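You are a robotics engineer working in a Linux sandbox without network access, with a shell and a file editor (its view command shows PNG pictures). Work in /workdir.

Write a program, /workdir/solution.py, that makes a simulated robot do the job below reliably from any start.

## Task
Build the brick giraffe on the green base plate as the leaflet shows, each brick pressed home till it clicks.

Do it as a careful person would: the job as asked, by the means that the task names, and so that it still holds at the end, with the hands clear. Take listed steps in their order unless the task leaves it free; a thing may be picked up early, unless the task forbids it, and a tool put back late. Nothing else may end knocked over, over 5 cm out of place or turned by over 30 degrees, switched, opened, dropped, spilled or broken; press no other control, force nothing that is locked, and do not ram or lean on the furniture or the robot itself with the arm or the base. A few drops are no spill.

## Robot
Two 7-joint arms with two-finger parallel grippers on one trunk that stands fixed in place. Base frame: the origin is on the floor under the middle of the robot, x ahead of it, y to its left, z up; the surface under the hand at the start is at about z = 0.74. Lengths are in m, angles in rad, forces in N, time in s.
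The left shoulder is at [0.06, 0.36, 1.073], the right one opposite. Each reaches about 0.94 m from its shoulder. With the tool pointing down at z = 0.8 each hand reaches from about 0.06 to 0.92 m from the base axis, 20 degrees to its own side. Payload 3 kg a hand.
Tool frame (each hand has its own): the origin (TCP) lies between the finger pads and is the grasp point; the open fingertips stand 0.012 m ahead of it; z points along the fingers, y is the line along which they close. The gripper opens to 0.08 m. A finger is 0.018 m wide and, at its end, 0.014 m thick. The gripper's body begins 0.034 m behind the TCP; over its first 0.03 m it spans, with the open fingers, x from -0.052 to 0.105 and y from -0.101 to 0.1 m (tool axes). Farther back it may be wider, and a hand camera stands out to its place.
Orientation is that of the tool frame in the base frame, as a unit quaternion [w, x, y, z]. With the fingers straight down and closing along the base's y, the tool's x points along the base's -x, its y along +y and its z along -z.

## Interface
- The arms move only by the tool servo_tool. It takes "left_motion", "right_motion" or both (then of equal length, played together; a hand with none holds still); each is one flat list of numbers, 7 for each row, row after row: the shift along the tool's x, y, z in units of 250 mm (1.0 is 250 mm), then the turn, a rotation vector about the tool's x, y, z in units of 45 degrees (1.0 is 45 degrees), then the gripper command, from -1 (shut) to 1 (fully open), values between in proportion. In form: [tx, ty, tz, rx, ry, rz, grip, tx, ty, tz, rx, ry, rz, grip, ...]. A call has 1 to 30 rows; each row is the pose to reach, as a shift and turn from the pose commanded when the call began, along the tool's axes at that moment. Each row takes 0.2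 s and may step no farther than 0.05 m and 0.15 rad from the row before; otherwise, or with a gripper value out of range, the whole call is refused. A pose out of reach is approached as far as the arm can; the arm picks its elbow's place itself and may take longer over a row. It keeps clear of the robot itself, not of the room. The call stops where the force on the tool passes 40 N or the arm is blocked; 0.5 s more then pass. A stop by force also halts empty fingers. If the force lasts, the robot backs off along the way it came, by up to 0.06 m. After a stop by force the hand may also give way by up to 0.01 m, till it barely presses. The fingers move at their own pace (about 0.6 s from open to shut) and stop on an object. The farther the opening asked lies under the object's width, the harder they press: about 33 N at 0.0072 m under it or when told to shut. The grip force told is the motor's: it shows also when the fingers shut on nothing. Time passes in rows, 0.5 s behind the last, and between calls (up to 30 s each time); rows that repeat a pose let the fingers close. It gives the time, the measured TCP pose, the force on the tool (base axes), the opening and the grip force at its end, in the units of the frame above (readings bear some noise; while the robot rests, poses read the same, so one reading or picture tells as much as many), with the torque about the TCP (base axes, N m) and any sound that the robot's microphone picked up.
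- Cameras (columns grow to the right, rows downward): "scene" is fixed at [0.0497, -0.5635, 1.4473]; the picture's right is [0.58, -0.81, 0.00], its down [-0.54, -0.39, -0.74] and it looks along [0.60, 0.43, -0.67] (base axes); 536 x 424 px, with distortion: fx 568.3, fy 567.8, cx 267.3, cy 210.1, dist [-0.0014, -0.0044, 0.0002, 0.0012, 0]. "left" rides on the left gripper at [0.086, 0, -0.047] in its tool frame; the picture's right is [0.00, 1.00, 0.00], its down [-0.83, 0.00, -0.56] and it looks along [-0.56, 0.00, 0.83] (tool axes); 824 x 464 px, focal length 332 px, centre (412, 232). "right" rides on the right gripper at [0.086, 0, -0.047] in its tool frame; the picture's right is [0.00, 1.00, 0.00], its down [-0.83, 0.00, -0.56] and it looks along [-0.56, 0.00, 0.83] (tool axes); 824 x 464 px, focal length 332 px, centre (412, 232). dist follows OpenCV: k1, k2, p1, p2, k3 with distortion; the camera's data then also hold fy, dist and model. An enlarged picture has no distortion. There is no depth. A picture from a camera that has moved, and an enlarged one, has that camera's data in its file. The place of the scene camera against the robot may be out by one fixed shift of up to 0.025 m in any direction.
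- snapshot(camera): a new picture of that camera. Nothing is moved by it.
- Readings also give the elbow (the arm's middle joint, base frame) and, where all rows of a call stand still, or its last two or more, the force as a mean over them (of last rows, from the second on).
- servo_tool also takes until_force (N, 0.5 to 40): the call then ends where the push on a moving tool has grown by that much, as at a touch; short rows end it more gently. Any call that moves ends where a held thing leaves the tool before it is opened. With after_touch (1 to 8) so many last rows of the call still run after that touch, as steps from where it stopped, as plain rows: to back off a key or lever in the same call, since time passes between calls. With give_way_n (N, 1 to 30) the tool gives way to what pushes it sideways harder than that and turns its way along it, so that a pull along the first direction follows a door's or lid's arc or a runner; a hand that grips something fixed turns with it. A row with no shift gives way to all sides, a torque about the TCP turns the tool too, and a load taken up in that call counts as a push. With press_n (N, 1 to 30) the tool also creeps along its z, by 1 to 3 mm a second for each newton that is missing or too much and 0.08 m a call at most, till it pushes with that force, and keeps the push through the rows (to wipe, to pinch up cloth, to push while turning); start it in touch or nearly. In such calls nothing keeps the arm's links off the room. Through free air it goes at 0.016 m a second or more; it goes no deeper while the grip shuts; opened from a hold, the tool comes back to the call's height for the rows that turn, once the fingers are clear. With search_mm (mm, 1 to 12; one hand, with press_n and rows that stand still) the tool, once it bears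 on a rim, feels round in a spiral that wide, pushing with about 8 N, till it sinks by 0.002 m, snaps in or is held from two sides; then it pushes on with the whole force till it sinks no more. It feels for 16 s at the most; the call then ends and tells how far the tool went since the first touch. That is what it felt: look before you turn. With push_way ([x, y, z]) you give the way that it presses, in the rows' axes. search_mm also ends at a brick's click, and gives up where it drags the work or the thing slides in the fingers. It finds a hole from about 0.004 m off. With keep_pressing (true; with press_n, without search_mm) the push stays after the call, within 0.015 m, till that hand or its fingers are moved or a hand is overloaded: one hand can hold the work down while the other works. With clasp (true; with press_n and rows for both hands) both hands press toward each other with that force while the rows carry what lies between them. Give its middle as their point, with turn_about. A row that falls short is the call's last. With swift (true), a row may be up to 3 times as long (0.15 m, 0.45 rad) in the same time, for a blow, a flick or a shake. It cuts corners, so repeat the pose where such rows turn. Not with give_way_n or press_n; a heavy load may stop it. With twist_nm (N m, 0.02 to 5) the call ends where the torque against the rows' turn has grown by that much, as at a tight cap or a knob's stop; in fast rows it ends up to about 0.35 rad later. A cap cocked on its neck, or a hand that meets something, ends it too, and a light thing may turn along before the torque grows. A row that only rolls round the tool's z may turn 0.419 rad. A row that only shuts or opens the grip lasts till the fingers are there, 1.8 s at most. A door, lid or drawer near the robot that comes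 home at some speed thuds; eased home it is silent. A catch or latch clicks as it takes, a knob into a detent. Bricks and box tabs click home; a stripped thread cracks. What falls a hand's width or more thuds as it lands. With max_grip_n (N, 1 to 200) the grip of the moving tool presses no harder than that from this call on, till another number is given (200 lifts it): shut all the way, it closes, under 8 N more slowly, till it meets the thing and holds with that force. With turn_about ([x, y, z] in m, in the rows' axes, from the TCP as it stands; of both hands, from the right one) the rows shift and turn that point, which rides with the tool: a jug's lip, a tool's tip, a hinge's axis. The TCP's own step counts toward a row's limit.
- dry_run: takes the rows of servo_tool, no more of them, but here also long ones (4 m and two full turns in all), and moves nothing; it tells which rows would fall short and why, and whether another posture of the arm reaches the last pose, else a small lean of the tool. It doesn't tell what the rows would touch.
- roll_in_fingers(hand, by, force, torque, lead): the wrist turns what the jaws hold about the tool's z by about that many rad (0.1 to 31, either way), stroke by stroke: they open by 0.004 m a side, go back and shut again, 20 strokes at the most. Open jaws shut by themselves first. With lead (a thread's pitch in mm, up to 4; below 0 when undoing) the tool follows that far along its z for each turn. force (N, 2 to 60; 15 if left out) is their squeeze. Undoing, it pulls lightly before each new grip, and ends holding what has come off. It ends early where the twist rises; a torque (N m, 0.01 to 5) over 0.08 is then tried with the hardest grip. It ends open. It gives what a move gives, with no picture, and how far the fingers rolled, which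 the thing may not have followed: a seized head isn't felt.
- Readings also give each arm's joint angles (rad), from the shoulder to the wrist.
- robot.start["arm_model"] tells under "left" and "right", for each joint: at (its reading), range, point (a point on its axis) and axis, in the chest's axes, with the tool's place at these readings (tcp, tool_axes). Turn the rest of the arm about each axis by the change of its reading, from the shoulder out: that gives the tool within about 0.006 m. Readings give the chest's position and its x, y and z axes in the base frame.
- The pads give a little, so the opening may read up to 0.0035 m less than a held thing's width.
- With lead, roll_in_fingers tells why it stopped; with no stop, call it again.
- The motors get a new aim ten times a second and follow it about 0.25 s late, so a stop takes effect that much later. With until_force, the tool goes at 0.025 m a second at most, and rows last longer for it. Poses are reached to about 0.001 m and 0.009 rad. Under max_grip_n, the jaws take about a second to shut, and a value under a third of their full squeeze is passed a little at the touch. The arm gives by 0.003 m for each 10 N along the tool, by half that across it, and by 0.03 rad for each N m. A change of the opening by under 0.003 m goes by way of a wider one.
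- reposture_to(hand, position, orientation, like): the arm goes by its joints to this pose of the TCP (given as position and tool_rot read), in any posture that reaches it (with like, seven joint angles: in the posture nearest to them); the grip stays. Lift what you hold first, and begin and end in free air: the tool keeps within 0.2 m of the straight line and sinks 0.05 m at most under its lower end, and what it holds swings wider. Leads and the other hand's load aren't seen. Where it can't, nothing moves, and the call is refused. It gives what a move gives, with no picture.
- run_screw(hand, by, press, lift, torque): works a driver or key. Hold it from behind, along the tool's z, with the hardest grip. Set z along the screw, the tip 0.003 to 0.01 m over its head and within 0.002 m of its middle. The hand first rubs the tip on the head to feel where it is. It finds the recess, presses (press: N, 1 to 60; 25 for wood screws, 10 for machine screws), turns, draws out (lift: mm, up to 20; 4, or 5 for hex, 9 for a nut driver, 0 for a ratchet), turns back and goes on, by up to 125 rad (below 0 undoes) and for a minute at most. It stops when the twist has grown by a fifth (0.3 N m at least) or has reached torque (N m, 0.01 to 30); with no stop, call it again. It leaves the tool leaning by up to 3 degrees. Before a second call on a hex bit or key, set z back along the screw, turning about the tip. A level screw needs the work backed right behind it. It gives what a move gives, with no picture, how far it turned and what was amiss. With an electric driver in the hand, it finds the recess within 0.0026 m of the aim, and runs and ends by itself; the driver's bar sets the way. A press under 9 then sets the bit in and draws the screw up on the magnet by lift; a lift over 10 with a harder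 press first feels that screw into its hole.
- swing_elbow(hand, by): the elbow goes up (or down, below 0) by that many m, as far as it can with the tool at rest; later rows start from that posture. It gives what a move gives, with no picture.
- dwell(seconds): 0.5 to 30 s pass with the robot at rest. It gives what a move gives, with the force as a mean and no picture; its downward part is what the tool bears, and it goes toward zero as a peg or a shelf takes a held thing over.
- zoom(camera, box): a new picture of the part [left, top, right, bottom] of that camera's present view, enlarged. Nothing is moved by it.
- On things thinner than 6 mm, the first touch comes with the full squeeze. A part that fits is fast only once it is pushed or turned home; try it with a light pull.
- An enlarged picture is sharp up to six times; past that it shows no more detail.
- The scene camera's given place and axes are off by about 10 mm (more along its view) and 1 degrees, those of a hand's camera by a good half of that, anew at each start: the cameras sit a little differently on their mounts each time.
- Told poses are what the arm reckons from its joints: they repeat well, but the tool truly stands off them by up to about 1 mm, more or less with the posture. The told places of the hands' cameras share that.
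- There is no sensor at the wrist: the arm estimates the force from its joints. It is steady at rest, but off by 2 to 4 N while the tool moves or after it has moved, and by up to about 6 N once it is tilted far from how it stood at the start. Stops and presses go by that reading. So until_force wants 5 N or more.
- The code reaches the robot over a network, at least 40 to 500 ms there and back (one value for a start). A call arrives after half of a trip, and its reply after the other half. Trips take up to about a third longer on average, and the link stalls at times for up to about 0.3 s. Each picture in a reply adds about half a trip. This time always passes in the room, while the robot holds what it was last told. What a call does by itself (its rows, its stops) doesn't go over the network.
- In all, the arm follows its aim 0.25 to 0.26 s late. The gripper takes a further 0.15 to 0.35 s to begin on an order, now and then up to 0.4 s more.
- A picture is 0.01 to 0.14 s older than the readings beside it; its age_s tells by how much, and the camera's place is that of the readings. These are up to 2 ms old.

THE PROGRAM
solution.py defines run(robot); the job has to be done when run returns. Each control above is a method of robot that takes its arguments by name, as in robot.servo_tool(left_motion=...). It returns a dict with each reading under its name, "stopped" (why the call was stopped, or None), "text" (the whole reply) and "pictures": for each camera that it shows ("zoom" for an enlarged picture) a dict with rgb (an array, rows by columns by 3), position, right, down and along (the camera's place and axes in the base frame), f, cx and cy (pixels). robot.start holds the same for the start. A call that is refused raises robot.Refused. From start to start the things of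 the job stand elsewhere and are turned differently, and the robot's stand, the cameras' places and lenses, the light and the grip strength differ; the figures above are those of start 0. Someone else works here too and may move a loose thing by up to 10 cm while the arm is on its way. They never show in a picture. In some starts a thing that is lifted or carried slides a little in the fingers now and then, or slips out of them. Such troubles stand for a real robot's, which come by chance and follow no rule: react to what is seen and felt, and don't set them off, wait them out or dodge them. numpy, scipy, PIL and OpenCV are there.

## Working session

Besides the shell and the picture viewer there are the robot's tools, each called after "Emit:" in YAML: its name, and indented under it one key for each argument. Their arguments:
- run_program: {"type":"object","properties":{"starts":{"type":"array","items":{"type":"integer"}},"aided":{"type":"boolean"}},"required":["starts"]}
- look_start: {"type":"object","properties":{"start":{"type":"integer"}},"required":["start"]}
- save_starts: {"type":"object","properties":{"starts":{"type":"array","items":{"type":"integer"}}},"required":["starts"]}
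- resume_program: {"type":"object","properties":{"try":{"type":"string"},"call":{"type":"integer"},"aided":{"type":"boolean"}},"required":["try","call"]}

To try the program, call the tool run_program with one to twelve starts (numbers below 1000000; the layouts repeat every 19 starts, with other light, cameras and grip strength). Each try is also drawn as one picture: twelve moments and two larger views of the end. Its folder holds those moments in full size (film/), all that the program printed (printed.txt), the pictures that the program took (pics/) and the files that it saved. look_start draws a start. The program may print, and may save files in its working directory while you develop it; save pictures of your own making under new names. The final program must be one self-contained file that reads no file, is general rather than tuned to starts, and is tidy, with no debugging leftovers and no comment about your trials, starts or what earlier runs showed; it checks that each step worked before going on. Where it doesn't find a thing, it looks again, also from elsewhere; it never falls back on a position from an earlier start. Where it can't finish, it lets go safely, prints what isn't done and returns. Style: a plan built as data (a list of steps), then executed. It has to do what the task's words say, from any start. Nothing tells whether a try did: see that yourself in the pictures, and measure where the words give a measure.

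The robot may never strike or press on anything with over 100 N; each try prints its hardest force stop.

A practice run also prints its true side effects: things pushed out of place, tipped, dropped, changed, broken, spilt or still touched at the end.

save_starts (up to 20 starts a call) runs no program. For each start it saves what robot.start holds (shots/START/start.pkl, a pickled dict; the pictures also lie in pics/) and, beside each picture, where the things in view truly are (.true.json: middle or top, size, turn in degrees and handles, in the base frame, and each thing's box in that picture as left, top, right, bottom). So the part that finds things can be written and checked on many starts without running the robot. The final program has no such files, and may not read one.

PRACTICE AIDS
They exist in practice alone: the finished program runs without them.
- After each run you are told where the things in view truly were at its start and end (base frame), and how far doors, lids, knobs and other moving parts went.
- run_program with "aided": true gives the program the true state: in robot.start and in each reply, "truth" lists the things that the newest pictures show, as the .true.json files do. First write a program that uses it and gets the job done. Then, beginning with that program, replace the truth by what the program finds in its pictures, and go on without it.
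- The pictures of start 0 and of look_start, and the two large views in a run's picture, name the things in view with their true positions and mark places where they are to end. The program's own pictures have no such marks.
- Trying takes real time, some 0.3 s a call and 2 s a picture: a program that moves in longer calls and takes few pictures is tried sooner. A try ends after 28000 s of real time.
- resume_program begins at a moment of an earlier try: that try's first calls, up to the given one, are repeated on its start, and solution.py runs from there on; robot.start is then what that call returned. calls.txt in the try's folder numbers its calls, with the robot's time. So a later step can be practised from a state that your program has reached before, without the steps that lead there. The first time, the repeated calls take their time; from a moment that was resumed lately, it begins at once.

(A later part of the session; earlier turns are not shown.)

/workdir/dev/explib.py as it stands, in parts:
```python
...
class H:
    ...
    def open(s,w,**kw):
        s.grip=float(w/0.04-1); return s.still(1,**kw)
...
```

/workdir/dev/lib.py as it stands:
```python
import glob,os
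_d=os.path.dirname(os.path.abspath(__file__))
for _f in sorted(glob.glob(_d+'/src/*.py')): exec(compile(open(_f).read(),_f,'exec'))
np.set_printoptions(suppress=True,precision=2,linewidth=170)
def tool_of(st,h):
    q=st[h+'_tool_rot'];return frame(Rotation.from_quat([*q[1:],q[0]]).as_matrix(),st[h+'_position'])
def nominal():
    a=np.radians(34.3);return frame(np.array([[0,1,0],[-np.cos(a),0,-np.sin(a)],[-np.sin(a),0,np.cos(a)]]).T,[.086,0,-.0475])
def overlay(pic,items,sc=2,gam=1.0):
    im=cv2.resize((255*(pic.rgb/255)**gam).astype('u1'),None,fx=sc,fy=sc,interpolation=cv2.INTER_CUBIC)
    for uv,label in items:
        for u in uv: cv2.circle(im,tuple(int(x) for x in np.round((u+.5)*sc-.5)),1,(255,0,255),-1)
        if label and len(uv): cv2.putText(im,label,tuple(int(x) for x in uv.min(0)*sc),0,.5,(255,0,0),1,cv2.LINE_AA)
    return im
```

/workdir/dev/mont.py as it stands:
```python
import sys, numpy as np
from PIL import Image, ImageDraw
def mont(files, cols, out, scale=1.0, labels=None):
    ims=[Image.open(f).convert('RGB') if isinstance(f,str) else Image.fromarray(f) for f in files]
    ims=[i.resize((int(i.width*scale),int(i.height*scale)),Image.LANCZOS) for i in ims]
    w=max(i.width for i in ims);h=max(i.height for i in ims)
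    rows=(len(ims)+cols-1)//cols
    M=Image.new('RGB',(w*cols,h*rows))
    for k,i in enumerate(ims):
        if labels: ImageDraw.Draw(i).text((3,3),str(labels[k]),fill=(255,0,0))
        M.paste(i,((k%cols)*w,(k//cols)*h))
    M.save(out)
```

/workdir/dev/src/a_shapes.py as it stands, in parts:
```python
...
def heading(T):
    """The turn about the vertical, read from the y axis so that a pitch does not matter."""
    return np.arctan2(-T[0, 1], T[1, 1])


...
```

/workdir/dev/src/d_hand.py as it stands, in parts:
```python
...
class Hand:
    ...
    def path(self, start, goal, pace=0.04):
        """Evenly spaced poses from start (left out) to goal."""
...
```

Emit:
run_program:
  starts: [0,1,2,3,4,5,6,8,10,12,13,16]

```text
start 0: the program ran to its end; ended at 86 s after 31 calls; force stops 0; side effects: none; picture: runs/008_start0/film.png
truly, at the start (base frame, m): green base plate middle [0.619, -0.155, 0.754], turned -80.0 degrees; black two-by-two brick middle [0.748, -0.082, 0.761], turned 17.0 degrees; black two-by-two brick middle [0.702, -0.46, 0.761], turned -33.0 degrees; light green two-by-two brick middle [0.728, -0.321, 0.761], turned -17.0 degrees; yellow two-by-two brick middle [0.519, -0.151, 0.761], turned 43.0 degrees; yellow two-by-two brick middle [0.601, -0.416, 0.761], turned 135.0 degrees; yellow two-by-two brick middle [0.55, 0.368, 0.752], turned -97.0 degrees; yellow two-by-two brick middle [0.719, -0.003, 0.761], turned 69.0 degrees; yellow two-by-six brick middle [0.551, 0.235, 0.761], turned 148.0 degrees; yellow two-by-two sloped brick middle [0.439, 0.099, 0.752], turned -14.0 degrees; brown two-by-two brick middle [0.658, 0.226, 0.761], turned 74.0 degrees; yellow two-by-two brick middle [0.76, -0.194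, 0.761], turned 172.0 degrees; yellow two-by-two sloped brick middle [0.584, 0.005, 0.761], turned 84.0 degrees; brown two-by-two brick middle [0.712, -0.172, 0.761], turned -9.0 degrees; yellow two-by-two brick middle [0.73, 0.139, 0.761], turned 169.0 degrees; brown two-by-two brick middle [0.638, 0.173, 0.761], turned -68.0 degrees
truly, at the end (base frame, m): green base plate middle [0.619, -0.155, 0.754], turned -80.0 degrees; black two-by-two brick middle [0.748, -0.082, 0.761], turned 17.0 degrees; black two-by-two brick middle [0.702, -0.46, 0.761], turned -33.0 degrees; light green two-by-two brick middle [0.728, -0.321, 0.761], turned -17.0 degrees; yellow two-by-two brick middle [0.519, -0.151, 0.761], turned 43.0 degrees; yellow two-by-two brick middle [0.601, -0.416, 0.761], turned 135.0 degrees; yellow two-by-two brick middle [0.55, 0.368, 0.752], turned -97.0 degrees; yellow two-by-two brick middle [0.719, -0.003, 0.761], turned 69.0 degrees; yellow two-by-six brick middle [0.551, 0.235, 0.761], turned 148.0 degrees; yellow two-by-two sloped brick middle [0.439, 0.099, 0.752], turned -14.0 degrees; brown two-by-two brick middle [0.658, 0.226, 0.761], turned 74.0 degrees; yellow two-by-two brick middle [0.76, -0.194, 0.761], turned 172.0 degrees; yellow two-by-two sloped brick middle [0.584, 0.005, 0.761], turned 84.0 degrees; brown two-by-two brick middle [0.712, -0.172, 0.761], turned -9.0 degrees; yellow two-by-two brick middle [0.73, 0.139, 0.761], turned 169.0 degrees; brown two-by-two brick middle [0.638, 0.173, 0.761], turned -68.0 degrees
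mount 4 [ 83.1  -4.8 -42.8] r[-26.2 -26.8  87.4] plate [ 619.  -155.2  747.9] r[  0.    0.  -79.9] 0.58
mount 4 [ 85.8   1.7 -43.5] r[-26.9 -26.8  87.6] plate [ 618.8 -155.2  747.4] r[  0.    0.  -79.6] 0.24
tray [ 638.8 -110.7  747.4] r[0.  0.  1.2] [154. 389.] missing {} n 21 unknown [('black', array([0.54, 0.67]))]
real 190.43529868125916 sim 85.0 1973.7459440231323

start 1: the program ran to its end; ended at 84 s after 31 calls; force stops 0; side effects: none; picture: runs/008_start1/film.png
truly, at the start (base frame, m): green base plate middle [0.504, -0.147, 0.754], turned 176.0 degrees; black two-by-two brick middle [0.706, -0.339, 0.761], turned 84.0 degrees; black two-by-two brick middle [0.5, -0.459, 0.761], turned -165.0 degrees; light green two-by-two brick middle [0.642, -0.102, 0.761], turned -139.0 degrees; yellow two-by-two brick middle [0.69, -0.174, 0.761], turned 87.0 degrees; yellow two-by-two brick middle [0.576, -0.425, 0.761], turned 155.0 degrees; yellow two-by-two brick middle [0.766, 0.153, 0.752], turned -44.0 degrees; yellow two-by-two brick middle [0.522, -0.301, 0.761], turned 82.0 degrees; yellow two-by-six brick middle [0.551, 0.065, 0.761], turned -120.0 degrees; yellow two-by-two sloped brick middle [0.541, 0.249, 0.761], turned -167.0 degrees; brown two-by-two brick middle [0.502, 0.378, 0.752], turned -95.0 degrees; yellow two-by-two brick middle [0.613, 0.175, 0.761], turned -16.0 degrees; yellow two-by-two sloped brick middle [0.471, 0.002, 0.761], turned 131.0 degrees; brown two-by-two brick middle [0.491, -0.41, 0.761], turned -91.0 degrees; yellow two-by-two brick middle [0.438, 0.368, 0.752], turned -120.0 degrees; brown two-by-two brick middle [0.7, 0.346, 0.752], turned -31.0 degrees
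truly, at the end (base frame, m): green base plate middle [0.504, -0.147, 0.754], turned 176.0 degrees; black two-by-two brick middle [0.706, -0.339, 0.761], turned 84.0 degrees; black two-by-two brick middle [0.5, -0.459, 0.761], turned -165.0 degrees; light green two-by-two brick middle [0.642, -0.102, 0.761], turned -139.0 degrees; yellow two-by-two brick middle [0.69, -0.174, 0.761], turned 87.0 degrees; yellow two-by-two brick middle [0.576, -0.425, 0.761], turned 155.0 degrees; yellow two-by-two brick middle [0.766, 0.153, 0.752], turned -44.0 degrees; yellow two-by-two brick middle [0.522, -0.301, 0.761], turned 82.0 degrees; yellow two-by-six brick middle [0.551, 0.065, 0.761], turned -120.0 degrees; yellow two-by-two sloped brick middle [0.541, 0.249, 0.761], turned -167.0 degrees; brown two-by-two brick middle [0.502, 0.378, 0.752], turned -95.0 degrees; yellow two-by-two brick middle [0.613, 0.175, 0.761], turned -16.0 degrees; yellow two-by-two sloped brick middle [0.471, 0.002, 0.761], turned 131.0 degrees; brown two-by-two brick middle [0.491, -0.41, 0.761], turned -91.0 degrees; yellow two-by-two brick middle [0.438, 0.368, 0.752], turned -120.0 degrees; brown two-by-two brick middle [0.7, 0.346, 0.752], turned -31.0 degrees
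mount 4 [ 88.2   2.6 -44.5] r[-26.1 -26.3  87.3] plate [ 504.  -146.7  746.9] r[ 0.   0.  -4.3] 0.7
mount 4 [ 92.6  -3.  -57.7] r[-26.6 -26.8  87.4] plate [ 503.3 -146.   748.8] r[ 0.   0.  -4.5] 0.62
tray [573.5 -94.3 748.8] r[ 0.   0.  -0.2] [153. 389.] missing {} n 21 unknown [('black', array([0.49, 0.67]))]
real 190.26471757888794 sim 83.1 1978.2569019794464

start 2: the program ran to its end; ended at 84 s after 31 calls; force stops 0; side effects: none; picture: runs/008_start2/film.png
truly, at the start (base frame, m): green base plate middle [0.607, -0.148, 0.754], turned 91.0 degrees; black two-by-two brick middle [0.557, -0.271, 0.761], turned 128.0 degrees; black two-by-two brick middle [0.729, -0.476, 0.761], turned 48.0 degrees; light green two-by-two brick middle [0.572, -0.338, 0.761], turned -163.0 degrees; yellow two-by-two brick middle [0.495, -0.44, 0.761], turned -33.0 degrees; yellow two-by-two brick middle [0.593, -0.487, 0.761], turned -175.0 degrees; yellow two-by-two brick middle [0.553, 0.155, 0.761], turned -155.0 degrees; yellow two-by-two brick middle [0.72, -0.258, 0.761], turned -70.0 degrees; yellow two-by-six brick middle [0.505, 0.308, 0.752], turned 52.0 degrees; yellow two-by-two sloped brick middle [0.648, 0.159, 0.761], turned -13.0 degrees; brown two-by-two brick middle [0.493, -0.244, 0.761], turned -56.0 degrees; yellow two-by-two brick middle [0.493, -0.075, 0.761], turned -40.0 degrees; yellow two-by-two sloped brick middle [0.722, -0.032, 0.761], turned -42.0 degrees; brown two-by-two brick middle [0.722, -0.331, 0.761], turned 133.0 degrees; yellow two-by-two brick middle [0.723, 0.226, 0.761], turned -77.0 degrees; brown two-by-two brick middle [0.643, 0.013, 0.761], turned -61.0 degrees
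truly, at the end (base frame, m): green base plate middle [0.607, -0.148, 0.754], turned 91.0 degrees; black two-by-two brick middle [0.557, -0.271, 0.761], turned 128.0 degrees; black two-by-two brick middle [0.729, -0.476, 0.761], turned 48.0 degrees; light green two-by-two brick middle [0.572, -0.338, 0.761], turned -163.0 degrees; yellow two-by-two brick middle [0.495, -0.44, 0.761], turned -33.0 degrees; yellow two-by-two brick middle [0.593, -0.487, 0.761], turned -175.0 degrees; yellow two-by-two brick middle [0.553, 0.155, 0.761], turned -155.0 degrees; yellow two-by-two brick middle [0.72, -0.258, 0.761], turned -70.0 degrees; yellow two-by-six brick middle [0.505, 0.308, 0.752], turned 52.0 degrees; yellow two-by-two sloped brick middle [0.648, 0.159, 0.761], turned -13.0 degrees; brown two-by-two brick middle [0.493, -0.244, 0.761], turned -56.0 degrees; yellow two-by-two brick middle [0.493, -0.075, 0.761], turned -40.0 degrees; yellow two-by-two sloped brick middle [0.722, -0.032, 0.761], turned -42.0 degrees; brown two-by-two brick middle [0.722, -0.331, 0.761], turned 133.0 degrees; yellow two-by-two brick middle [0.723, 0.226, 0.761], turned -77.0 degrees; brown two-by-two brick middle [0.643, 0.013, 0.761], turned -61.0 degrees
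mount 4 [ 91.6  -4.2 -55.4] r[-26.9 -26.7  86.5] plate [ 606.8 -148.5  749.1] r[ 0.   0.  91.5] 0.67
mount 4 [ 86.    5.1 -50.3] r[-27.4 -26.3  87.6] plate [ 607.4 -148.5  748.1] r[ 0.   0.  91.6] 0.51
tray [ 624.4 -144.5  748.1] r[0. 0. 0.] [154. 389.] missing {('black', 'horn'): 1} n 21 unknown [('black', array([0.67, 0.29])), ('black', array([0.55, 0.62]))]
real 186.85716152191162 sim 83.2 1975.625637292862

start 3: the program ran to its end; ended at 75 s after 31 calls; force stops 0; side effects: none; picture: runs/008_start3/film.png
truly, at the start (base frame, m): green base plate middle [0.611, -0.053, 0.754], turned -130.0 degrees; black two-by-two brick middle [0.646, -0.214, 0.761], turned 7.0 degrees; black two-by-two brick middle [0.642, -0.365, 0.761], turned -144.0 degrees; light green two-by-two brick middle [0.602, -0.265, 0.761], turned -114.0 degrees; yellow two-by-two brick middle [0.577, -0.339, 0.761], turned -117.0 degrees; yellow two-by-two brick middle [0.78, -0.417, 0.761], turned 170.0 degrees; yellow two-by-two brick middle [0.579, 0.099, 0.761], turned 167.0 degrees; yellow two-by-two brick middle [0.703, -0.324, 0.761], turned -109.0 degrees; yellow two-by-six brick middle [0.811, 0.362, 0.752], turned -132.0 degrees; yellow two-by-two sloped brick middle [0.589, 0.369, 0.752], turned -18.0 degrees; brown two-by-two brick middle [0.689, 0.183, 0.761], turned 93.0 degrees; yellow two-by-two brick middle [0.695, 0.359, 0.752], turned 58.0 degrees; yellow two-by-two sloped brick middle [0.604, 0.233, 0.761], turned -77.0 degrees; brown two-by-two brick middle [0.491, -0.206, 0.752], turned -150.0 degrees; yellow two-by-two brick middle [0.755, 0.095, 0.761], turned -178.0 degrees; brown two-by-two brick middle [0.757, 0.144, 0.761], turned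 79.0 degrees
truly, at the end (base frame, m): green base plate middle [0.611, -0.053, 0.754], turned -130.0 degrees; black two-by-two brick middle [0.646, -0.214, 0.761], turned 7.0 degrees; black two-by-two brick middle [0.642, -0.365, 0.761], turned -144.0 degrees; light green two-by-two brick middle [0.602, -0.265, 0.761], turned -114.0 degrees; yellow two-by-two brick middle [0.577, -0.339, 0.761], turned -117.0 degrees; yellow two-by-two brick middle [0.78, -0.417, 0.761], turned 170.0 degrees; yellow two-by-two brick middle [0.579, 0.099, 0.761], turned 167.0 degrees; yellow two-by-two brick middle [0.703, -0.324, 0.761], turned -109.0 degrees; yellow two-by-six brick middle [0.811, 0.362, 0.752], turned -132.0 degrees; yellow two-by-two sloped brick middle [0.589, 0.369, 0.752], turned -18.0 degrees; brown two-by-two brick middle [0.689, 0.183, 0.761], turned 93.0 degrees; yellow two-by-two brick middle [0.695, 0.359, 0.752], turned 58.0 degrees; yellow two-by-two sloped brick middle [0.604, 0.233, 0.761], turned -77.0 degrees; brown two-by-two brick middle [0.491, -0.206, 0.752], turned -150.0 degrees; yellow two-by-two brick middle [0.755, 0.095, 0.761], turned -178.0 degrees; brown two-by-two brick middle [0.757, 0.144, 0.761], turned 79.0 degrees
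mount 4 [ 85.3   5.2 -55.3] r[-26.9 -26.8  87. ] plate [611.3 -53.  749.6] r[ 0.   0.  49.2] 0.53
mount 4 [ 86.3   3.5 -50.9] r[-27.  -26.6  87.2] plate [610.8 -52.6 748.7] r[ 0.   0.  49.6] 0.56
tray [674.8 -94.6 748.7] r[0. 0. 0.] [153. 389.] missing {} n 21 unknown [('black', array([0.59, 0.67]))]
real 165.39929676055908 sim 75.2 2006.3463139533997

start 4: the program ran to its end; ended at 45 s after 14 calls; force stops 1, the hardest at 51 N; side effects: none; picture: runs/008_start4/film.png
truly, at the start (base frame, m): green base plate middle [0.482, 0.045, 0.754], turned -151.0 degrees; black two-by-two brick middle [0.632, 0.157, 0.761], turned -43.0 degrees; black two-by-two brick middle [0.423, -0.17, 0.761], turned -143.0 degrees; light green two-by-two brick middle [0.611, 0.02, 0.761], turned -75.0 degrees; yellow two-by-two brick middle [0.393, -0.294, 0.761], turned -135.0 degrees; yellow two-by-two brick middle [0.634, -0.17, 0.761], turned -77.0 degrees; yellow two-by-two brick middle [0.432, 0.182, 0.761], turned 7.0 degrees; yellow two-by-two brick middle [0.463, -0.294, 0.761], turned -171.0 degrees; yellow two-by-six brick middle [0.509, 0.411, 0.761], turned -170.0 degrees; yellow two-by-two sloped brick middle [0.471, 0.297, 0.761], turned -142.0 degrees; brown two-by-two brick middle [0.549, 0.169, 0.761], turned -36.0 degrees; yellow two-by-two brick middle [0.566, 0.308, 0.761], turned -82.0 degrees; yellow two-by-two sloped brick middle [0.61, 0.493, 0.752], turned 54.0 degrees; brown two-by-two brick middle [0.599, -0.28, 0.761], turned -34.0 degrees; yellow two-by-two brick middle [0.501, 0.518, 0.752], turned 122.0 degrees; brown two-by-two brick middle [0.658, 0.423, 0.761], turned -117.0 degrees
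truly, at the end (base frame, m): green base plate middle [0.482, 0.045, 0.754], turned -151.0 degrees; black two-by-two brick middle [0.632, 0.157, 0.761], turned -43.0 degrees; black two-by-two brick middle [0.423, -0.17, 0.761], turned -143.0 degrees; light green two-by-two brick middle [0.611, 0.02, 0.761], turned -75.0 degrees; yellow two-by-two brick middle [0.393, -0.294, 0.761], turned -135.0 degrees; yellow two-by-two brick middle [0.634, -0.17, 0.761], turned -77.0 degrees; yellow two-by-two brick middle [0.432, 0.182, 0.761], turned 7.0 degrees; yellow two-by-two brick middle [0.463, -0.294, 0.761], turned -171.0 degrees; yellow two-by-six brick middle [0.509, 0.411, 0.761], turned -170.0 degrees; yellow two-by-two sloped brick middle [0.471, 0.297, 0.761], turned -142.0 degrees; brown two-by-two brick middle [0.549, 0.169, 0.761], turned -36.0 degrees; yellow two-by-two brick middle [0.566, 0.308, 0.761], turned -82.0 degrees; yellow two-by-two sloped brick middle [0.61, 0.493, 0.752], turned 54.0 degrees; brown two-by-two brick middle [0.599, -0.28, 0.761], turned -34.0 degrees; yellow two-by-two brick middle [0.501, 0.518, 0.752], turned 122.0 degrees; brown two-by-two brick middle [0.658, 0.423, 0.761], turned -117.0 degrees
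mount 4 [ 90.2   2.9 -53.9] r[-26.4 -25.6  86.5] plate [482.2  44.9 748.8] r[ 0.  0. 29.] 0.67
Traceback (most recent call last):
  File "solution.py", line 1155, in run
    b.prepare()
    ~~~~~~~~~^^
  File "solution.py", line 1131, in prepare
    self.calibrate(hand)
    ~~~~~~~~~~~~~~^^^^^^
  File "solution.py", line 1103, in calibrate
    picture = self.view_from(hand, hand.viewpoint(scene.plate[:3, 3], yaw, tilt, 0.19))
  File "solution.py", line 1070, in view_from
    self.travel(hand, hand.within_reach(pose))
    ~~~~~~~~~~~^^^^^^^^^^^^^^^^^^^^^^^^^^^^^^^
  File "solution.py", line 1058, in travel
    self.travel(other, other.parking)
    ~~~~~~~~~~~^^^^^^^^^^^^^^^^^^^^^^
  File "solution.py", line 1062, in travel
    raise Trouble(f"the {hand.side} hand did not get where it was sent ({reply['stopped']})")
<run_path>.Trouble: the right hand did not get where it was sent (stopped in row 27 (right hand): the force on the tool passed its limit at 51 N (the readings are from after the stop); the commanded pose is now the measured one)
real 96.23208284378052 sim 45.1 1840.6494402885437

start 5: the program ran to its end; ended at 82 s after 31 calls; force stops 0; side effects: none; picture: runs/008_start5/film.png
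truly, at the start (base frame, m): green base plate middle [0.708, -0.137, 0.754], turned 91.0 degrees; black two-by-two brick middle [0.734, -0.349, 0.761], turned -66.0 degrees; black two-by-two brick middle [0.829, -0.118, 0.761], turned 21.0 degrees; light green two-by-two brick middle [0.801, -0.307, 0.761], turned -43.0 degrees; yellow two-by-two brick middle [0.59, -0.421, 0.761], turned 103.0 degrees; yellow two-by-two brick middle [0.808, -0.198, 0.761], turned 84.0 degrees; yellow two-by-two brick middle [0.819, 0.044, 0.761], turned 35.0 degrees; yellow two-by-two brick middle [0.84, -0.043, 0.761], turned -11.0 degrees; yellow two-by-six brick middle [0.692, 0.15, 0.761], turned 84.0 degrees; yellow two-by-two sloped brick middle [0.739, 0.361, 0.752], turned -85.0 degrees; brown two-by-two brick middle [0.605, -0.096, 0.761], turned -26.0 degrees; yellow two-by-two brick middle [0.855, 0.208, 0.761], turned 169.0 degrees; yellow two-by-two sloped brick middle [0.815, 0.391, 0.752], turned 7.0 degrees; brown two-by-two brick middle [0.766, -0.462, 0.761], turned -71.0 degrees; yellow two-by-two brick middle [0.678, 0.237, 0.761], turned 98.0 degrees; brown two-by-two brick middle [0.788, 0.14, 0.761], turned -5.0 degrees
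truly, at the end (base frame, m): green base plate middle [0.708, -0.137, 0.754], turned 91.0 degrees; black two-by-two brick middle [0.734, -0.349, 0.761], turned -66.0 degrees; black two-by-two brick middle [0.829, -0.118, 0.761], turned 21.0 degrees; light green two-by-two brick middle [0.801, -0.307, 0.761], turned -43.0 degrees; yellow two-by-two brick middle [0.59, -0.421, 0.761], turned 103.0 degrees; yellow two-by-two brick middle [0.808, -0.198, 0.761], turned 84.0 degrees; yellow two-by-two brick middle [0.819, 0.044, 0.761], turned 35.0 degrees; yellow two-by-two brick middle [0.84, -0.043, 0.761], turned -11.0 degrees; yellow two-by-six brick middle [0.692, 0.15, 0.761], turned 84.0 degrees; yellow two-by-two sloped brick middle [0.739, 0.361, 0.752], turned -85.0 degrees; brown two-by-two brick middle [0.605, -0.096, 0.761], turned -26.0 degrees; yellow two-by-two brick middle [0.855, 0.208, 0.761], turned 169.0 degrees; yellow two-by-two sloped brick middle [0.815, 0.391, 0.752], turned 7.0 degrees; brown two-by-two brick middle [0.766, -0.462, 0.761], turned -71.0 degrees; yellow two-by-two brick middle [0.678, 0.237, 0.761], turned 98.0 degrees; brown two-by-two brick middle [0.788, 0.14, 0.761], turned -5.0 degrees
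mount 4 [ 89.    4.1 -48.2] r[-27.  -27.   87.2] plate [ 708.2 -135.7  747.9] r[ 0.   0.  90.9] 0.75
mount 4 [ 79.3  -4.5 -38.7] r[-26.5 -26.9  86.9] plate [ 708.2 -136.6  747.1] r[ 0.   0.  90.6] 0.51
tray [725.2 -93.6 747.1] r[0. 0. 0.] [154. 390.] missing {} n 21 unknown [('black', array([0.64, 0.67]))]
real 167.62296295166016 sim 81.4 2027.6240117549896

start 6: the program ran to its end; ended at 85 s after 31 calls; force stops 0; side effects: none; picture: runs/008_start6/film.png
truly, at the start (base frame, m): green base plate middle [0.485, -0.111, 0.754], turned 5.0 degrees; black two-by-two brick middle [0.638, -0.201, 0.761], turned 149.0 degrees; black two-by-two brick middle [0.406, -0.395, 0.761], turned -46.0 degrees; light green two-by-two brick middle [0.627, -0.143, 0.761], turned 168.0 degrees; yellow two-by-two brick middle [0.555, -0.399, 0.761], turned -50.0 degrees; yellow two-by-two brick middle [0.615, -0.064, 0.761], turned 131.0 degrees; yellow two-by-two brick middle [0.429, 0.308, 0.761], turned 98.0 degrees; yellow two-by-two brick middle [0.52, -0.335, 0.761], turned -84.0 degrees; yellow two-by-six brick middle [0.641, 0.049, 0.761], turned -72.0 degrees; yellow two-by-two sloped brick middle [0.458, 0.423, 0.752], turned 10.0 degrees; brown two-by-two brick middle [0.467, 0.107, 0.761], turned 3.0 degrees; yellow two-by-two brick middle [0.476, 0.203, 0.761], turned -47.0 degrees; yellow two-by-two sloped brick middle [0.643, 0.312, 0.761], turned 31.0 degrees; brown two-by-two brick middle [0.456, -0.347, 0.761], turned 63.0 degrees; yellow two-by-two brick middle [0.627, 0.251, 0.761], turned 160.0 degrees; brown two-by-two brick middle [0.653, 0.184, 0.761], turned 4.0 degrees
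truly, at the end (base frame, m): green base plate middle [0.485, -0.111, 0.754], turned 5.0 degrees; black two-by-two brick middle [0.638, -0.201, 0.761], turned 149.0 degrees; black two-by-two brick middle [0.406, -0.395, 0.761], turned -46.0 degrees; light green two-by-two brick middle [0.627, -0.143, 0.761], turned 168.0 degrees; yellow two-by-two brick middle [0.555, -0.399, 0.761], turned -50.0 degrees; yellow two-by-two brick middle [0.615, -0.064, 0.761], turned 131.0 degrees; yellow two-by-two brick middle [0.429, 0.308, 0.761], turned 98.0 degrees; yellow two-by-two brick middle [0.52, -0.335, 0.761], turned -84.0 degrees; yellow two-by-six brick middle [0.641, 0.049, 0.761], turned -72.0 degrees; yellow two-by-two sloped brick middle [0.458, 0.423, 0.752], turned 10.0 degrees; brown two-by-two brick middle [0.467, 0.107, 0.761], turned 3.0 degrees; yellow two-by-two brick middle [0.476, 0.203, 0.761], turned -47.0 degrees; yellow two-by-two sloped brick middle [0.643, 0.312, 0.761], turned 31.0 degrees; brown two-by-two brick middle [0.456, -0.347, 0.761], turned 63.0 degrees; yellow two-by-two brick middle [0.627, 0.251, 0.761], turned 160.0 degrees; brown two-by-two brick middle [0.653, 0.184, 0.761], turned 4.0 degrees
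mount 4 [ 87.6  -2.5 -61.6] r[-26.2 -27.2  87.4] plate [ 485.4 -110.6  748.8] r[0.  0.  4.5] 0.67
mount 4 [ 79.7  -3.7 -44.6] r[-26.9 -26.8  87. ] plate [ 485.2 -111.3  748.2] r[0.  0.  4.7] 0.67
tray [524.2 -45.3 748.2] r[0. 0. 0.] [154. 389.] missing {} n 21 unknown [('black', array([0.47, 0.73]))]
real 200.75783610343933 sim 84.0 1943.939610004425

start 8: the program ran to its end; ended at 81 s after 31 calls; force stops 0; side effects: none; picture: runs/008_start8/film.png
truly, at the start (base frame, m): green base plate middle [0.607, -0.098, 0.754], turned 91.0 degrees; black two-by-two brick middle [0.625, -0.382, 0.761], turned 30.0 degrees; black two-by-two brick middle [0.723, -0.411, 0.761], turned 5.0 degrees; light green two-by-two brick middle [0.654, -0.314, 0.761], turned 88.0 degrees; yellow two-by-two brick middle [0.495, -0.1, 0.761], turned -21.0 degrees; yellow two-by-two brick middle [0.648, -0.241, 0.761], turned -100.0 degrees; yellow two-by-two brick middle [0.512, -0.005, 0.761], turned 73.0 degrees; yellow two-by-two brick middle [0.724, -0.151, 0.761], turned -38.0 degrees; yellow two-by-six brick middle [0.508, 0.18, 0.761], turned -80.0 degrees; yellow two-by-two sloped brick middle [0.634, 0.06, 0.761], turned 168.0 degrees; brown two-by-two brick middle [0.441, 0.026, 0.752], turned -175.0 degrees; yellow two-by-two brick middle [0.526, 0.092, 0.761], turned -151.0 degrees; yellow two-by-two sloped brick middle [0.805, 0.258, 0.752], turned -109.0 degrees; brown two-by-two brick middle [0.544, -0.355, 0.761], turned 76.0 degrees; yellow two-by-two brick middle [0.728, 0.346, 0.752], turned 45.0 degrees; brown two-by-two brick middle [0.535, 0.39, 0.752], turned 95.0 degrees
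truly, at the end (base frame, m): green base plate middle [0.607, -0.098, 0.754], turned 91.0 degrees; black two-by-two brick middle [0.625, -0.382, 0.761], turned 30.0 degrees; black two-by-two brick middle [0.723, -0.411, 0.761], turned 5.0 degrees; light green two-by-two brick middle [0.654, -0.314, 0.761], turned 88.0 degrees; yellow two-by-two brick middle [0.495, -0.1, 0.761], turned -21.0 degrees; yellow two-by-two brick middle [0.648, -0.241, 0.761], turned -100.0 degrees; yellow two-by-two brick middle [0.512, -0.005, 0.761], turned 73.0 degrees; yellow two-by-two brick middle [0.724, -0.151, 0.761], turned -38.0 degrees; yellow two-by-six brick middle [0.508, 0.18, 0.761], turned -80.0 degrees; yellow two-by-two sloped brick middle [0.634, 0.06, 0.761], turned 168.0 degrees; brown two-by-two brick middle [0.441, 0.026, 0.752], turned -175.0 degrees; yellow two-by-two brick middle [0.526, 0.092, 0.761], turned -151.0 degrees; yellow two-by-two sloped brick middle [0.805, 0.258, 0.752], turned -109.0 degrees; brown two-by-two brick middle [0.544, -0.355, 0.761], turned 76.0 degrees; yellow two-by-two brick middle [0.728, 0.346, 0.752], turned 45.0 degrees; brown two-by-two brick middle [0.535, 0.39, 0.752], turned 95.0 degrees
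mount 4 [ 82.8  -0.2 -37.3] r[-27.3 -27.7  86.8] plate [607.5 -98.2 750.2] r[ 0.   0.  91.3] 0.66
mount 4 [ 89.    2.5 -44.9] r[-26.7 -26.7  86.5] plate [607.8 -99.  749. ] r[ 0.   0.  91.7] 0.79
tray [624.8 -95.  749. ] r[0. 0. 0.] [154. 389.] missing {} n 21 unknown [('black', array([0.56, 0.68]))]
real 199.5436806678772 sim 80.2 1945.6460938453674

start 10: the program ran to its end; ended at 86 s after 31 calls; force stops 0; side effects: none; picture: runs/008_start10/film.png
truly, at the start (base frame, m): green base plate middle [0.417, -0.102, 0.754], turned 68.0 degrees; black two-by-two brick middle [0.528, -0.071, 0.761], turned -27.0 degrees; black two-by-two brick middle [0.578, -0.302, 0.761], turned 31.0 degrees; light green two-by-two brick middle [0.349, -0.407, 0.761], turned 96.0 degrees; yellow two-by-two brick middle [0.556, -0.459, 0.761], turned 179.0 degrees; yellow two-by-two brick middle [0.49, -0.305, 0.761], turned 6.0 degrees; yellow two-by-two brick middle [0.357, 0.03, 0.761], turned 120.0 degrees; yellow two-by-two brick middle [0.542, -0.229, 0.761], turned -93.0 degrees; yellow two-by-six brick middle [0.352, 0.244, 0.761], turned -69.0 degrees; yellow two-by-two sloped brick middle [0.446, 0.079, 0.761], turned 170.0 degrees; brown two-by-two brick middle [0.653, 0.277, 0.752], turned 84.0 degrees; yellow two-by-two brick middle [0.522, 0.246, 0.761], turned 50.0 degrees; yellow two-by-two sloped brick middle [0.367, 0.095, 0.761], turned 51.0 degrees; brown two-by-two brick middle [0.41, -0.418, 0.761], turned -69.0 degrees; yellow two-by-two brick middle [0.581, 0.093, 0.761], turned 164.0 degrees; brown two-by-two brick middle [0.478, 0.025, 0.761], turned -71.0 degrees
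truly, at the end (base frame, m): green base plate middle [0.417, -0.102, 0.754], turned 68.0 degrees; black two-by-two brick middle [0.528, -0.071, 0.761], turned -27.0 degrees; black two-by-two brick middle [0.578, -0.302, 0.761], turned 31.0 degrees; light green two-by-two brick middle [0.349, -0.407, 0.761], turned 96.0 degrees; yellow two-by-two brick middle [0.556, -0.459, 0.761], turned 179.0 degrees; yellow two-by-two brick middle [0.49, -0.305, 0.761], turned 6.0 degrees; yellow two-by-two brick middle [0.357, 0.03, 0.761], turned 120.0 degrees; yellow two-by-two brick middle [0.542, -0.229, 0.761], turned -93.0 degrees; yellow two-by-six brick middle [0.352, 0.244, 0.761], turned -69.0 degrees; yellow two-by-two sloped brick middle [0.446, 0.079, 0.761], turned 170.0 degrees; brown two-by-two brick middle [0.653, 0.277, 0.752], turned 84.0 degrees; yellow two-by-two brick middle [0.522, 0.246, 0.761], turned 50.0 degrees; yellow two-by-two sloped brick middle [0.367, 0.095, 0.761], turned 51.0 degrees; brown two-by-two brick middle [0.41, -0.418, 0.761], turned -69.0 degrees; yellow two-by-two brick middle [0.581, 0.093, 0.761], turned 164.0 degrees; brown two-by-two brick middle [0.478, 0.025, 0.761], turned -71.0 degrees
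mount 4 [ 78.9  -7.3 -45.5] r[-26.7 -27.5  87. ] plate [ 417.2 -101.1  748.5] r[  -0.    -0.  -111.9] 0.26
mount 4 [ 91.   -0.5 -51.7] r[-26.3 -26.6  87. ] plate [ 415.8 -101.7  747.5] r[  -0.    -0.  -112.1] 0.54
tray [474.8 -95.7 747.5] r[0. 0. 0.] [154. 389.] missing {} n 21 unknown [('black', array([0.4 , 0.68]))]
real 179.49729776382446 sim 85.6 2029.2768409252167

start 12: the program ran to its end; ended at 84 s after 31 calls; force stops 0; side effects: none; picture: runs/008_start12/film.png
truly, at the start (base frame, m): green base plate middle [0.707, -0.148, 0.754], turned 91.0 degrees; black two-by-two brick middle [0.838, -0.433, 0.761], turned -1.0 degrees; black two-by-two brick middle [0.616, -0.491, 0.761], turned 56.0 degrees; light green two-by-two brick middle [0.837, -0.292, 0.761], turned 22.0 degrees; yellow two-by-two brick middle [0.541, -0.498, 0.752], turned 37.0 degrees; yellow two-by-two brick middle [0.829, -0.219, 0.761], turned 139.0 degrees; yellow two-by-two brick middle [0.718, -0.024, 0.761], turned -6.0 degrees; yellow two-by-two brick middle [0.606, -0.401, 0.761], turned 42.0 degrees; yellow two-by-six brick middle [0.748, 0.323, 0.752], turned 41.0 degrees; yellow two-by-two sloped brick middle [0.543, 0.201, 0.752], turned 80.0 degrees; brown two-by-two brick middle [0.803, 0.128, 0.761], turned 95.0 degrees; yellow two-by-two brick middle [0.856, -0.105, 0.761], turned -115.0 degrees; yellow two-by-two sloped brick middle [0.839, 0.019, 0.761], turned -29.0 degrees; brown two-by-two brick middle [0.829, -0.372, 0.761], turned 139.0 degrees; yellow two-by-two brick middle [0.679, 0.22, 0.761], turned 138.0 degrees; brown two-by-two brick middle [0.622, -0.091, 0.761], turned 136.0 degrees
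truly, at the end (base frame, m): green base plate middle [0.707, -0.148, 0.754], turned 91.0 degrees; black two-by-two brick middle [0.838, -0.433, 0.761], turned -1.0 degrees; black two-by-two brick middle [0.616, -0.491, 0.761], turned 56.0 degrees; light green two-by-two brick middle [0.837, -0.292, 0.761], turned 22.0 degrees; yellow two-by-two brick middle [0.541, -0.498, 0.752], turned 37.0 degrees; yellow two-by-two brick middle [0.829, -0.219, 0.761], turned 139.0 degrees; yellow two-by-two brick middle [0.718, -0.024, 0.761], turned -6.0 degrees; yellow two-by-two brick middle [0.606, -0.401, 0.761], turned 42.0 degrees; yellow two-by-six brick middle [0.748, 0.323, 0.752], turned 41.0 degrees; yellow two-by-two sloped brick middle [0.543, 0.201, 0.752], turned 80.0 degrees; brown two-by-two brick middle [0.803, 0.128, 0.761], turned 95.0 degrees; yellow two-by-two brick middle [0.856, -0.105, 0.761], turned -115.0 degrees; yellow two-by-two sloped brick middle [0.839, 0.019, 0.761], turned -29.0 degrees; brown two-by-two brick middle [0.829, -0.372, 0.761], turned 139.0 degrees; yellow two-by-two brick middle [0.679, 0.22, 0.761], turned 138.0 degrees; brown two-by-two brick middle [0.622, -0.091, 0.761], turned 136.0 degrees
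mount 4 [ 86.8   1.8 -53.8] r[-26.8 -27.1  87.2] plate [ 707.3 -148.1  748.6] r[ 0.   0.  91.5] 0.56
mount 4 [ 87.9  -2.9 -53.3] r[-27.1 -25.9  86.9] plate [ 707.1 -148.2  748.4] r[ 0.   0.  91.4] 0.59
tray [ 726.1 -145.2  748.4] r[0. 0. 0.] [154. 390.] missing {} n 21 unknown [('black', array([0.64, 0.62]))]
real 169.98206639289856 sim 83.7 2021.5888047218323

start 13: the program ran to its end; ended at 88 s after 31 calls; force stops 0; side effects: none; picture: runs/008_start13/film.png
truly, at the start (base frame, m): green base plate middle [0.575, -0.077, 0.754], turned -162.0 degrees; black two-by-two brick middle [0.522, -0.359, 0.761], turned 2.0 degrees; black two-by-two brick middle [0.616, -0.208, 0.761], turned -121.0 degrees; light green two-by-two brick middle [0.458, -0.272, 0.761], turned 162.0 degrees; yellow two-by-two brick middle [0.56, -0.246, 0.761], turned -23.0 degrees; yellow two-by-two brick middle [0.447, -0.028, 0.761], turned -176.0 degrees; yellow two-by-two brick middle [0.392, 0.192, 0.761], turned 156.0 degrees; yellow two-by-two brick middle [0.389, -0.089, 0.761], turned 168.0 degrees; yellow two-by-six brick middle [0.594, 0.296, 0.761], turned -86.0 degrees; yellow two-by-two sloped brick middle [0.354, 0.375, 0.752], turned 47.0 degrees; brown two-by-two brick middle [0.449, 0.267, 0.761], turned -23.0 degrees; yellow two-by-two brick middle [0.494, 0.1, 0.761], turned -6.0 degrees; yellow two-by-two sloped brick middle [0.77, 0.246, 0.752], turned 60.0 degrees; brown two-by-two brick middle [0.341, -0.384, 0.752], turned 48.0 degrees; yellow two-by-two brick middle [0.549, 0.15, 0.761], turned -164.0 degrees; brown two-by-two brick middle [0.612, 0.146, 0.761], turned -20.0 degrees
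truly, at the end (base frame, m): green base plate middle [0.575, -0.077, 0.754], turned -162.0 degrees; black two-by-two brick middle [0.522, -0.359, 0.761], turned 2.0 degrees; black two-by-two brick middle [0.616, -0.208, 0.761], turned -121.0 degrees; light green two-by-two brick middle [0.458, -0.272, 0.761], turned 162.0 degrees; yellow two-by-two brick middle [0.56, -0.246, 0.761], turned -23.0 degrees; yellow two-by-two brick middle [0.447, -0.028, 0.761], turned -176.0 degrees; yellow two-by-two brick middle [0.392, 0.192, 0.761], turned 156.0 degrees; yellow two-by-two brick middle [0.389, -0.089, 0.761], turned 168.0 degrees; yellow two-by-six brick middle [0.594, 0.296, 0.761], turned -86.0 degrees; yellow two-by-two sloped brick middle [0.354, 0.375, 0.752], turned 47.0 degrees; brown two-by-two brick middle [0.449, 0.267, 0.761], turned -23.0 degrees; yellow two-by-two brick middle [0.494, 0.1, 0.761], turned -6.0 degrees; yellow two-by-two sloped brick middle [0.77, 0.246, 0.752], turned 60.0 degrees; brown two-by-two brick middle [0.341, -0.384, 0.752], turned 48.0 degrees; yellow two-by-two brick middle [0.549, 0.15, 0.761], turned -164.0 degrees; brown two-by-two brick middle [0.612, 0.146, 0.761], turned -20.0 degrees
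mount 4 [ 77.    1.9 -44.7] r[-27.8 -27.6  86.9] plate [575.1 -76.9 749.1] r[ 0.   0.  18.1] 0.43
mount 4 [ 91.6  -5.8 -56.3] r[-26.9 -27.5  86.2] plate [574.7 -76.  748.8] r[ 0.   0.  18.2] 0.49
tray [525.7 -44.  748.8] r[0. 0. 0.] [154. 389.] missing {('yellow', '2x2 slope'): 1} n 21 unknown [('black', array([0.29, 0.09])), ('black', array([0.45, 0.73]))]
real 203.03294730186462 sim 86.8 1946.665221452713

start 16: the program ran to its end; ended at 41 s after 14 calls; force stops 1, the hardest at 40 N; side effects: none; picture: runs/008_start16/film.png
truly, at the start (base frame, m): green base plate middle [0.569, 0.134, 0.754], turned 3.0 degrees; black two-by-two brick middle [0.483, 0.024, 0.761], turned 175.0 degrees; black two-by-two brick middle [0.715, -0.238, 0.761], turned 62.0 degrees; light green two-by-two brick middle [0.485, -0.155, 0.761], turned 31.0 degrees; yellow two-by-two brick middle [0.669, -0.037, 0.761], turned 60.0 degrees; yellow two-by-two brick middle [0.564, -0.039, 0.761], turned 141.0 degrees; yellow two-by-two brick middle [0.623, 0.51, 0.752], turned -175.0 degrees; yellow two-by-two brick middle [0.452, -0.036, 0.761], turned -1.0 degrees; yellow two-by-six brick middle [0.529, 0.368, 0.761], turned -89.0 degrees; yellow two-by-two sloped brick middle [0.718, 0.212, 0.761], turned 4.0 degrees; brown two-by-two brick middle [0.717, 0.495, 0.752], turned -116.0 degrees; yellow two-by-two brick middle [0.607, 0.349, 0.761], turned 97.0 degrees; yellow two-by-two sloped brick middle [0.634, 0.421, 0.761], turned 113.0 degrees; brown two-by-two brick middle [0.691, -0.154, 0.761], turned 88.0 degrees; yellow two-by-two brick middle [0.693, 0.049, 0.761], turned -168.0 degrees; brown two-by-two brick middle [0.471, 0.275, 0.761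], turned 95.0 degrees
truly, at the end (base frame, m): green base plate middle [0.569, 0.134, 0.754], turned 3.0 degrees; black two-by-two brick middle [0.483, 0.024, 0.761], turned 175.0 degrees; black two-by-two brick middle [0.715, -0.238, 0.761], turned 62.0 degrees; light green two-by-two brick middle [0.485, -0.155, 0.761], turned 31.0 degrees; yellow two-by-two brick middle [0.669, -0.037, 0.761], turned 60.0 degrees; yellow two-by-two brick middle [0.564, -0.039, 0.761], turned 141.0 degrees; yellow two-by-two brick middle [0.623, 0.51, 0.752], turned -175.0 degrees; yellow two-by-two brick middle [0.452, -0.036, 0.761], turned -1.0 degrees; yellow two-by-six brick middle [0.529, 0.368, 0.761], turned -89.0 degrees; yellow two-by-two sloped brick middle [0.718, 0.212, 0.761], turned 4.0 degrees; brown two-by-two brick middle [0.717, 0.495, 0.752], turned -116.0 degrees; yellow two-by-two brick middle [0.607, 0.349, 0.761], turned 97.0 degrees; yellow two-by-two sloped brick middle [0.634, 0.421, 0.761], turned 113.0 degrees; brown two-by-two brick middle [0.691, -0.154, 0.761], turned 88.0 degrees; yellow two-by-two brick middle [0.693, 0.049, 0.761], turned -168.0 degrees; brown two-by-two brick middle [0.471, 0.275, 0.761], turned 95.0 degrees
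mount 4 [ 87.7   2.2 -47.8] r[-26.8 -27.   87.2] plate [568.4 134.7 748.7] r[0.  0.  3.4] 0.48
Traceback (most recent call last):
  File "solution.py", line 1155, in run
    b.prepare()
    ~~~~~~~~~^^
  File "solution.py", line 1131, in prepare
    self.calibrate(hand)
    ~~~~~~~~~~~~~~^^^^^^
  File "solution.py", line 1103, in calibrate
    picture = self.view_from(hand, hand.viewpoint(scene.plate[:3, 3], yaw, tilt, 0.19))
  File "solution.py", line 1070, in view_from
    self.travel(hand, hand.within_reach(pose))
    ~~~~~~~~~~~^^^^^^^^^^^^^^^^^^^^^^^^^^^^^^^
  File "solution.py", line 1058, in travel
    self.travel(other, other.parking)
    ~~~~~~~~~~~^^^^^^^^^^^^^^^^^^^^^^
  File "solution.py", line 1062, in travel
    raise Trouble(f"the {hand.side} hand did not get where it was sent ({reply['stopped']})")
<run_path>.Trouble: the right hand did not get where it was sent (stopped in row 27 (right hand): the force on the tool passed its limit at 40 N (the readings are from after the stop); the commanded pose is now the measured one)
real 92.5870714187622 sim 40.6 1888.7280638217926
```

```bash
cd /workdir && tail -5 runs/008_start4/calls.txt | cut -c1-300; ls runs/008_start4/film runs/008_start16/film; python3 - <<'E'
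import pickle,numpy as np,sys,glob
sys.path.insert(0,'dev')
from lib import *
from mont import mont
for r in(4,16,0,10):
    L=pickle.load(open(f'runs/008_start{r}/log.pkl','rb'))
    for e in L['log']: print(r,e['hand'],e['tool'][:3,3],round(np.degrees(heading(e['tool']))),e['elbow'],e['joints'])
mont(sorted(glob.glob('runs/008_start4/film/*'))[-3:]+sorted(glob.glob('runs/008_start16/film/*'))[-3:],3,'dev/m1.png',1)
E
```

```text
10 30.1 s servo_tool
11 30.4 s snapshot
12 36.1 s servo_tool
13 36.5 s snapshot
14 45.1 s servo_tool
runs/008_start16/film:
00_0s.png
01_6s.png
02_6s.png
03_14s.png
04_14s.png
05_23s.png
06_23s.png
07_33s.png
08_33s.png
09_41s.png
10_41s.png
11_41s.png

runs/008_start4/film:
00_0s.png
01_6s.png
02_6s.png
03_16s.png
04_25s.png
05_25s.png
06_30s.png
07_30s.png
08_36s.png
09_45s.png
10_45s.png
11_45s.png
4 left [0.48 0.2  1.1 ] 0 [0.0801, 0.3299, 1.3982] [-0.08, -0.183, 0.386, 2.149, 0.143, 1.412, 0.251]
4 right [ 0.48 -0.2   1.1 ] 0 [0.0871, -0.349, 1.3979] [0.29, -0.168, 0.037, 2.145, 0.091, 1.41, 0.295]
4 right [0.45 0.06 0.85] -27 [0.2069, -0.226, 1.3321] [0.668, 0.403, 0.171, 2.162, -0.438, 0.579, 1.66]
4 right [0.5  0.06 0.86] 44 [0.2979, -0.2218, 1.2489] [0.389, 0.768, 0.468, 1.538, -0.307, 1.363, 0.185]
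4 right [0.48 0.06 0.86] 123 [0.2608, -0.2461, 1.3037] [0.314, 0.562, 0.59, 1.957, -0.799, 0.983, -0.757]
4 right [0.5  0.05 0.86] -156 [0.3139, -0.3241, 1.275] [-0.117, 0.728, 0.918, 1.969, -0.782, 0.841, -2.314]
16 left [0.48 0.2  1.1 ] 0 [0.0812, 0.33, 1.398] [-0.08, -0.182, 0.386, 2.145, 0.143, 1.415, 0.248]
16 right [ 0.48 -0.2   1.1 ] 0 [0.095, -0.374, 1.3969] [0.787, -0.187, -0.431, 2.15, 0.017, 1.401, 0.361]
16 right [0.53 0.15 0.85] -26 [0.2, -0.13, 1.2581] [1.115, 0.724, -0.309, 1.646, 0.047, 0.759, 1.309]
16 right [0.56 0.12 0.86] 44 [0.2872, -0.1429, 1.162] [0.752, 1.038, 0.031, 0.949, -0.026, 1.59, 0.009]
16 right [0.56 0.15 0.86] 124 [0.256, -0.1499, 1.228] [0.794, 0.82, 0.098, 1.382, -0.461, 1.091, -1.054]
16 right [0.59 0.14 0.86] -156 [0.3141, -0.2131, 1.217] [0.391, 0.885, 0.496, 1.388, -0.456, 0.984, -2.571]
0 left [0.48 0.2  1.1 ] 0 [0.086, 0.3441, 1.398] [0.19, -0.168, 0.133, 2.143, 0.101, 1.415, 0.29]
0 right [ 0.48 -0.2   1.1 ] 0 [0.0851, -0.3441, 1.3981] [0.18, -0.169, 0.14, 2.147, 0.105, 1.41, 0.288]
0 left [ 0.58 -0.17  0.86] 27 [0.2701, 0.159, 1.2219] [0.73, 0.845, 0.12, 1.372, -0.328, 0.902, 1.489]
0 left [ 0.57 -0.11  0.86] -42 [0.314, 0.1701, 1.151] [0.541, 1.093, 0.389, 0.911, -0.312, 1.628, 0.122]
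0 left [ 0.61 -0.17  0.86] -122 [0.2959, 0.1521, 1.1611] [0.616, 1.061, 0.41, 1.009, -0.723, 1.307, -1.026]
0 left [ 0.64 -0.16  0.86] 157 [0.339, 0.2092, 1.1508] [0.316, 1.14, 0.75, 1.052, -0.731, 1.187, -2.529]
0 right [ 0.59 -0.13  0.85] -50 [0.2558, -0.2952, 1.326] [0.243, 0.433, 0.192, 2.112, -0.45, 0.6, 1.655]
0 right [ 0.65 -0.15  0.86] 20 [0.34, -0.3249, 1.237] [-0.012, 0.812, 0.476, 1.47, -0.325, 1.384, 0.19]
0 right [ 0.61 -0.14  0.86] 100 [0.2979, -0.3371, 1.295] [-0.106, 0.604, 0.621, 1.909, -0.826, 1.016, -0.745]
0 right [ 0.64 -0.16  0.86] -180 [0.315, -0.4298, 1.2652] [-0.522, 0.773, 0.935, 1.923, -0.813, 0.876, -2.309]
0 right [ 0.56 -0.39  1.02] 0 [0.1671, -0.3819, 1.381] [-0.658, 0.098, 0.618, 2.073, -0.072, 1.255, 0.003]
0 right [ 0.55 -0.13  1.02] 0 [0.209, -0.3539, 1.364] [-0.38, 0.265, 0.84, 1.941, -0.089, 1.258, 0.497]
0 left [0.55 0.14 1.02] 0 [0.148, 0.216, 1.353] [-1.639, -0.403, 1.92, 1.95, 0.454, 1.344, 0.089]
0 left [0.54 0.4  1.02] 0 [0.154, 0.305, 1.381] [-1.752, -0.209, 1.635, 2.145, 0.18, 1.253, -0.223]
10 left [0.48 0.2  1.1 ] 0 [0.0839, 0.3412, 1.398] [0.133, -0.169, 0.185, 2.145, 0.112, 1.412, 0.276]
10 right [ 0.48 -0.2   1.1 ] 0 [0.0858, -0.347, 1.3981] [0.241, -0.168, 0.084, 2.147, 0.098, 1.407, 0.293]
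10 left [ 0.37 -0.1   0.85] 18 [0.1989, 0.2232, 1.335] [0.621, 0.396, 0.377, 2.197, -0.569, 0.602, 1.756]
10 left [ 0.43 -0.11  0.86] -53 [0.29, 0.2101, 1.2489] [0.398, 0.787, 0.641, 1.595, -0.417, 1.368, 0.255]
10 left [ 0.4  -0.11  0.86] -132 [0.2651, 0.2419, 1.2979] [0.267, 0.618, 0.815, 1.993, -0.935, 1.051, -0.672]
10 left [ 0.43 -0.1   0.86] 148 [0.3258, 0.314, 1.2569] [-0.099, 0.833, 1.075, 1.997, -0.942, 0.925, -2.22]
10 right [ 0.38 -0.08  0.85] -34 [0.162, -0.3071, 1.3791] [0.014, 0.124, 0.679, 2.63, -0.614, 0.436, 1.845]
10 right [ 0.44 -0.09  0.86] 36 [0.2681, -0.3389, 1.3241] [-0.195, 0.501, 0.838, 2.159, -0.38, 1.126, 0.284]
10 right [ 0.41 -0.09  0.86] 116 [0.2121, -0.333, 1.361] [-0.293, 0.311, 1.019, 2.454, -0.873, 0.84, -0.611]
10 right [ 0.44 -0.1   0.86] -164 [0.258, -0.434, 1.3219] [-0.737, 0.588, 1.257, 2.457, -0.93, 0.717, -2.162]
10 right [ 0.4  -0.39  1.01] 0 [0.0151, -0.5012, 1.364] [-2.318, 0.599, 2.279, 2.594, -0.428, 1.276, 0.305]
10 right [ 0.4  -0.13  1.01] 0 [0.1071, -0.393, 1.3951] [-1.864, 0.25, 2.421, 2.428, -0.024, 1.122, 0.604]
10 left [0.39 0.14 1.02] 0 [0.1011, 0.427, 1.3901] [-1.826, 0.356, 2.382, 2.471, -0.098, 1.152, 0.665]
10 left [0.39 0.4  1.01] 0 [0.0039, 0.531, 1.346] [-2.264, 0.705, 2.217, 2.59, -0.517, 1.349, 0.36]
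```

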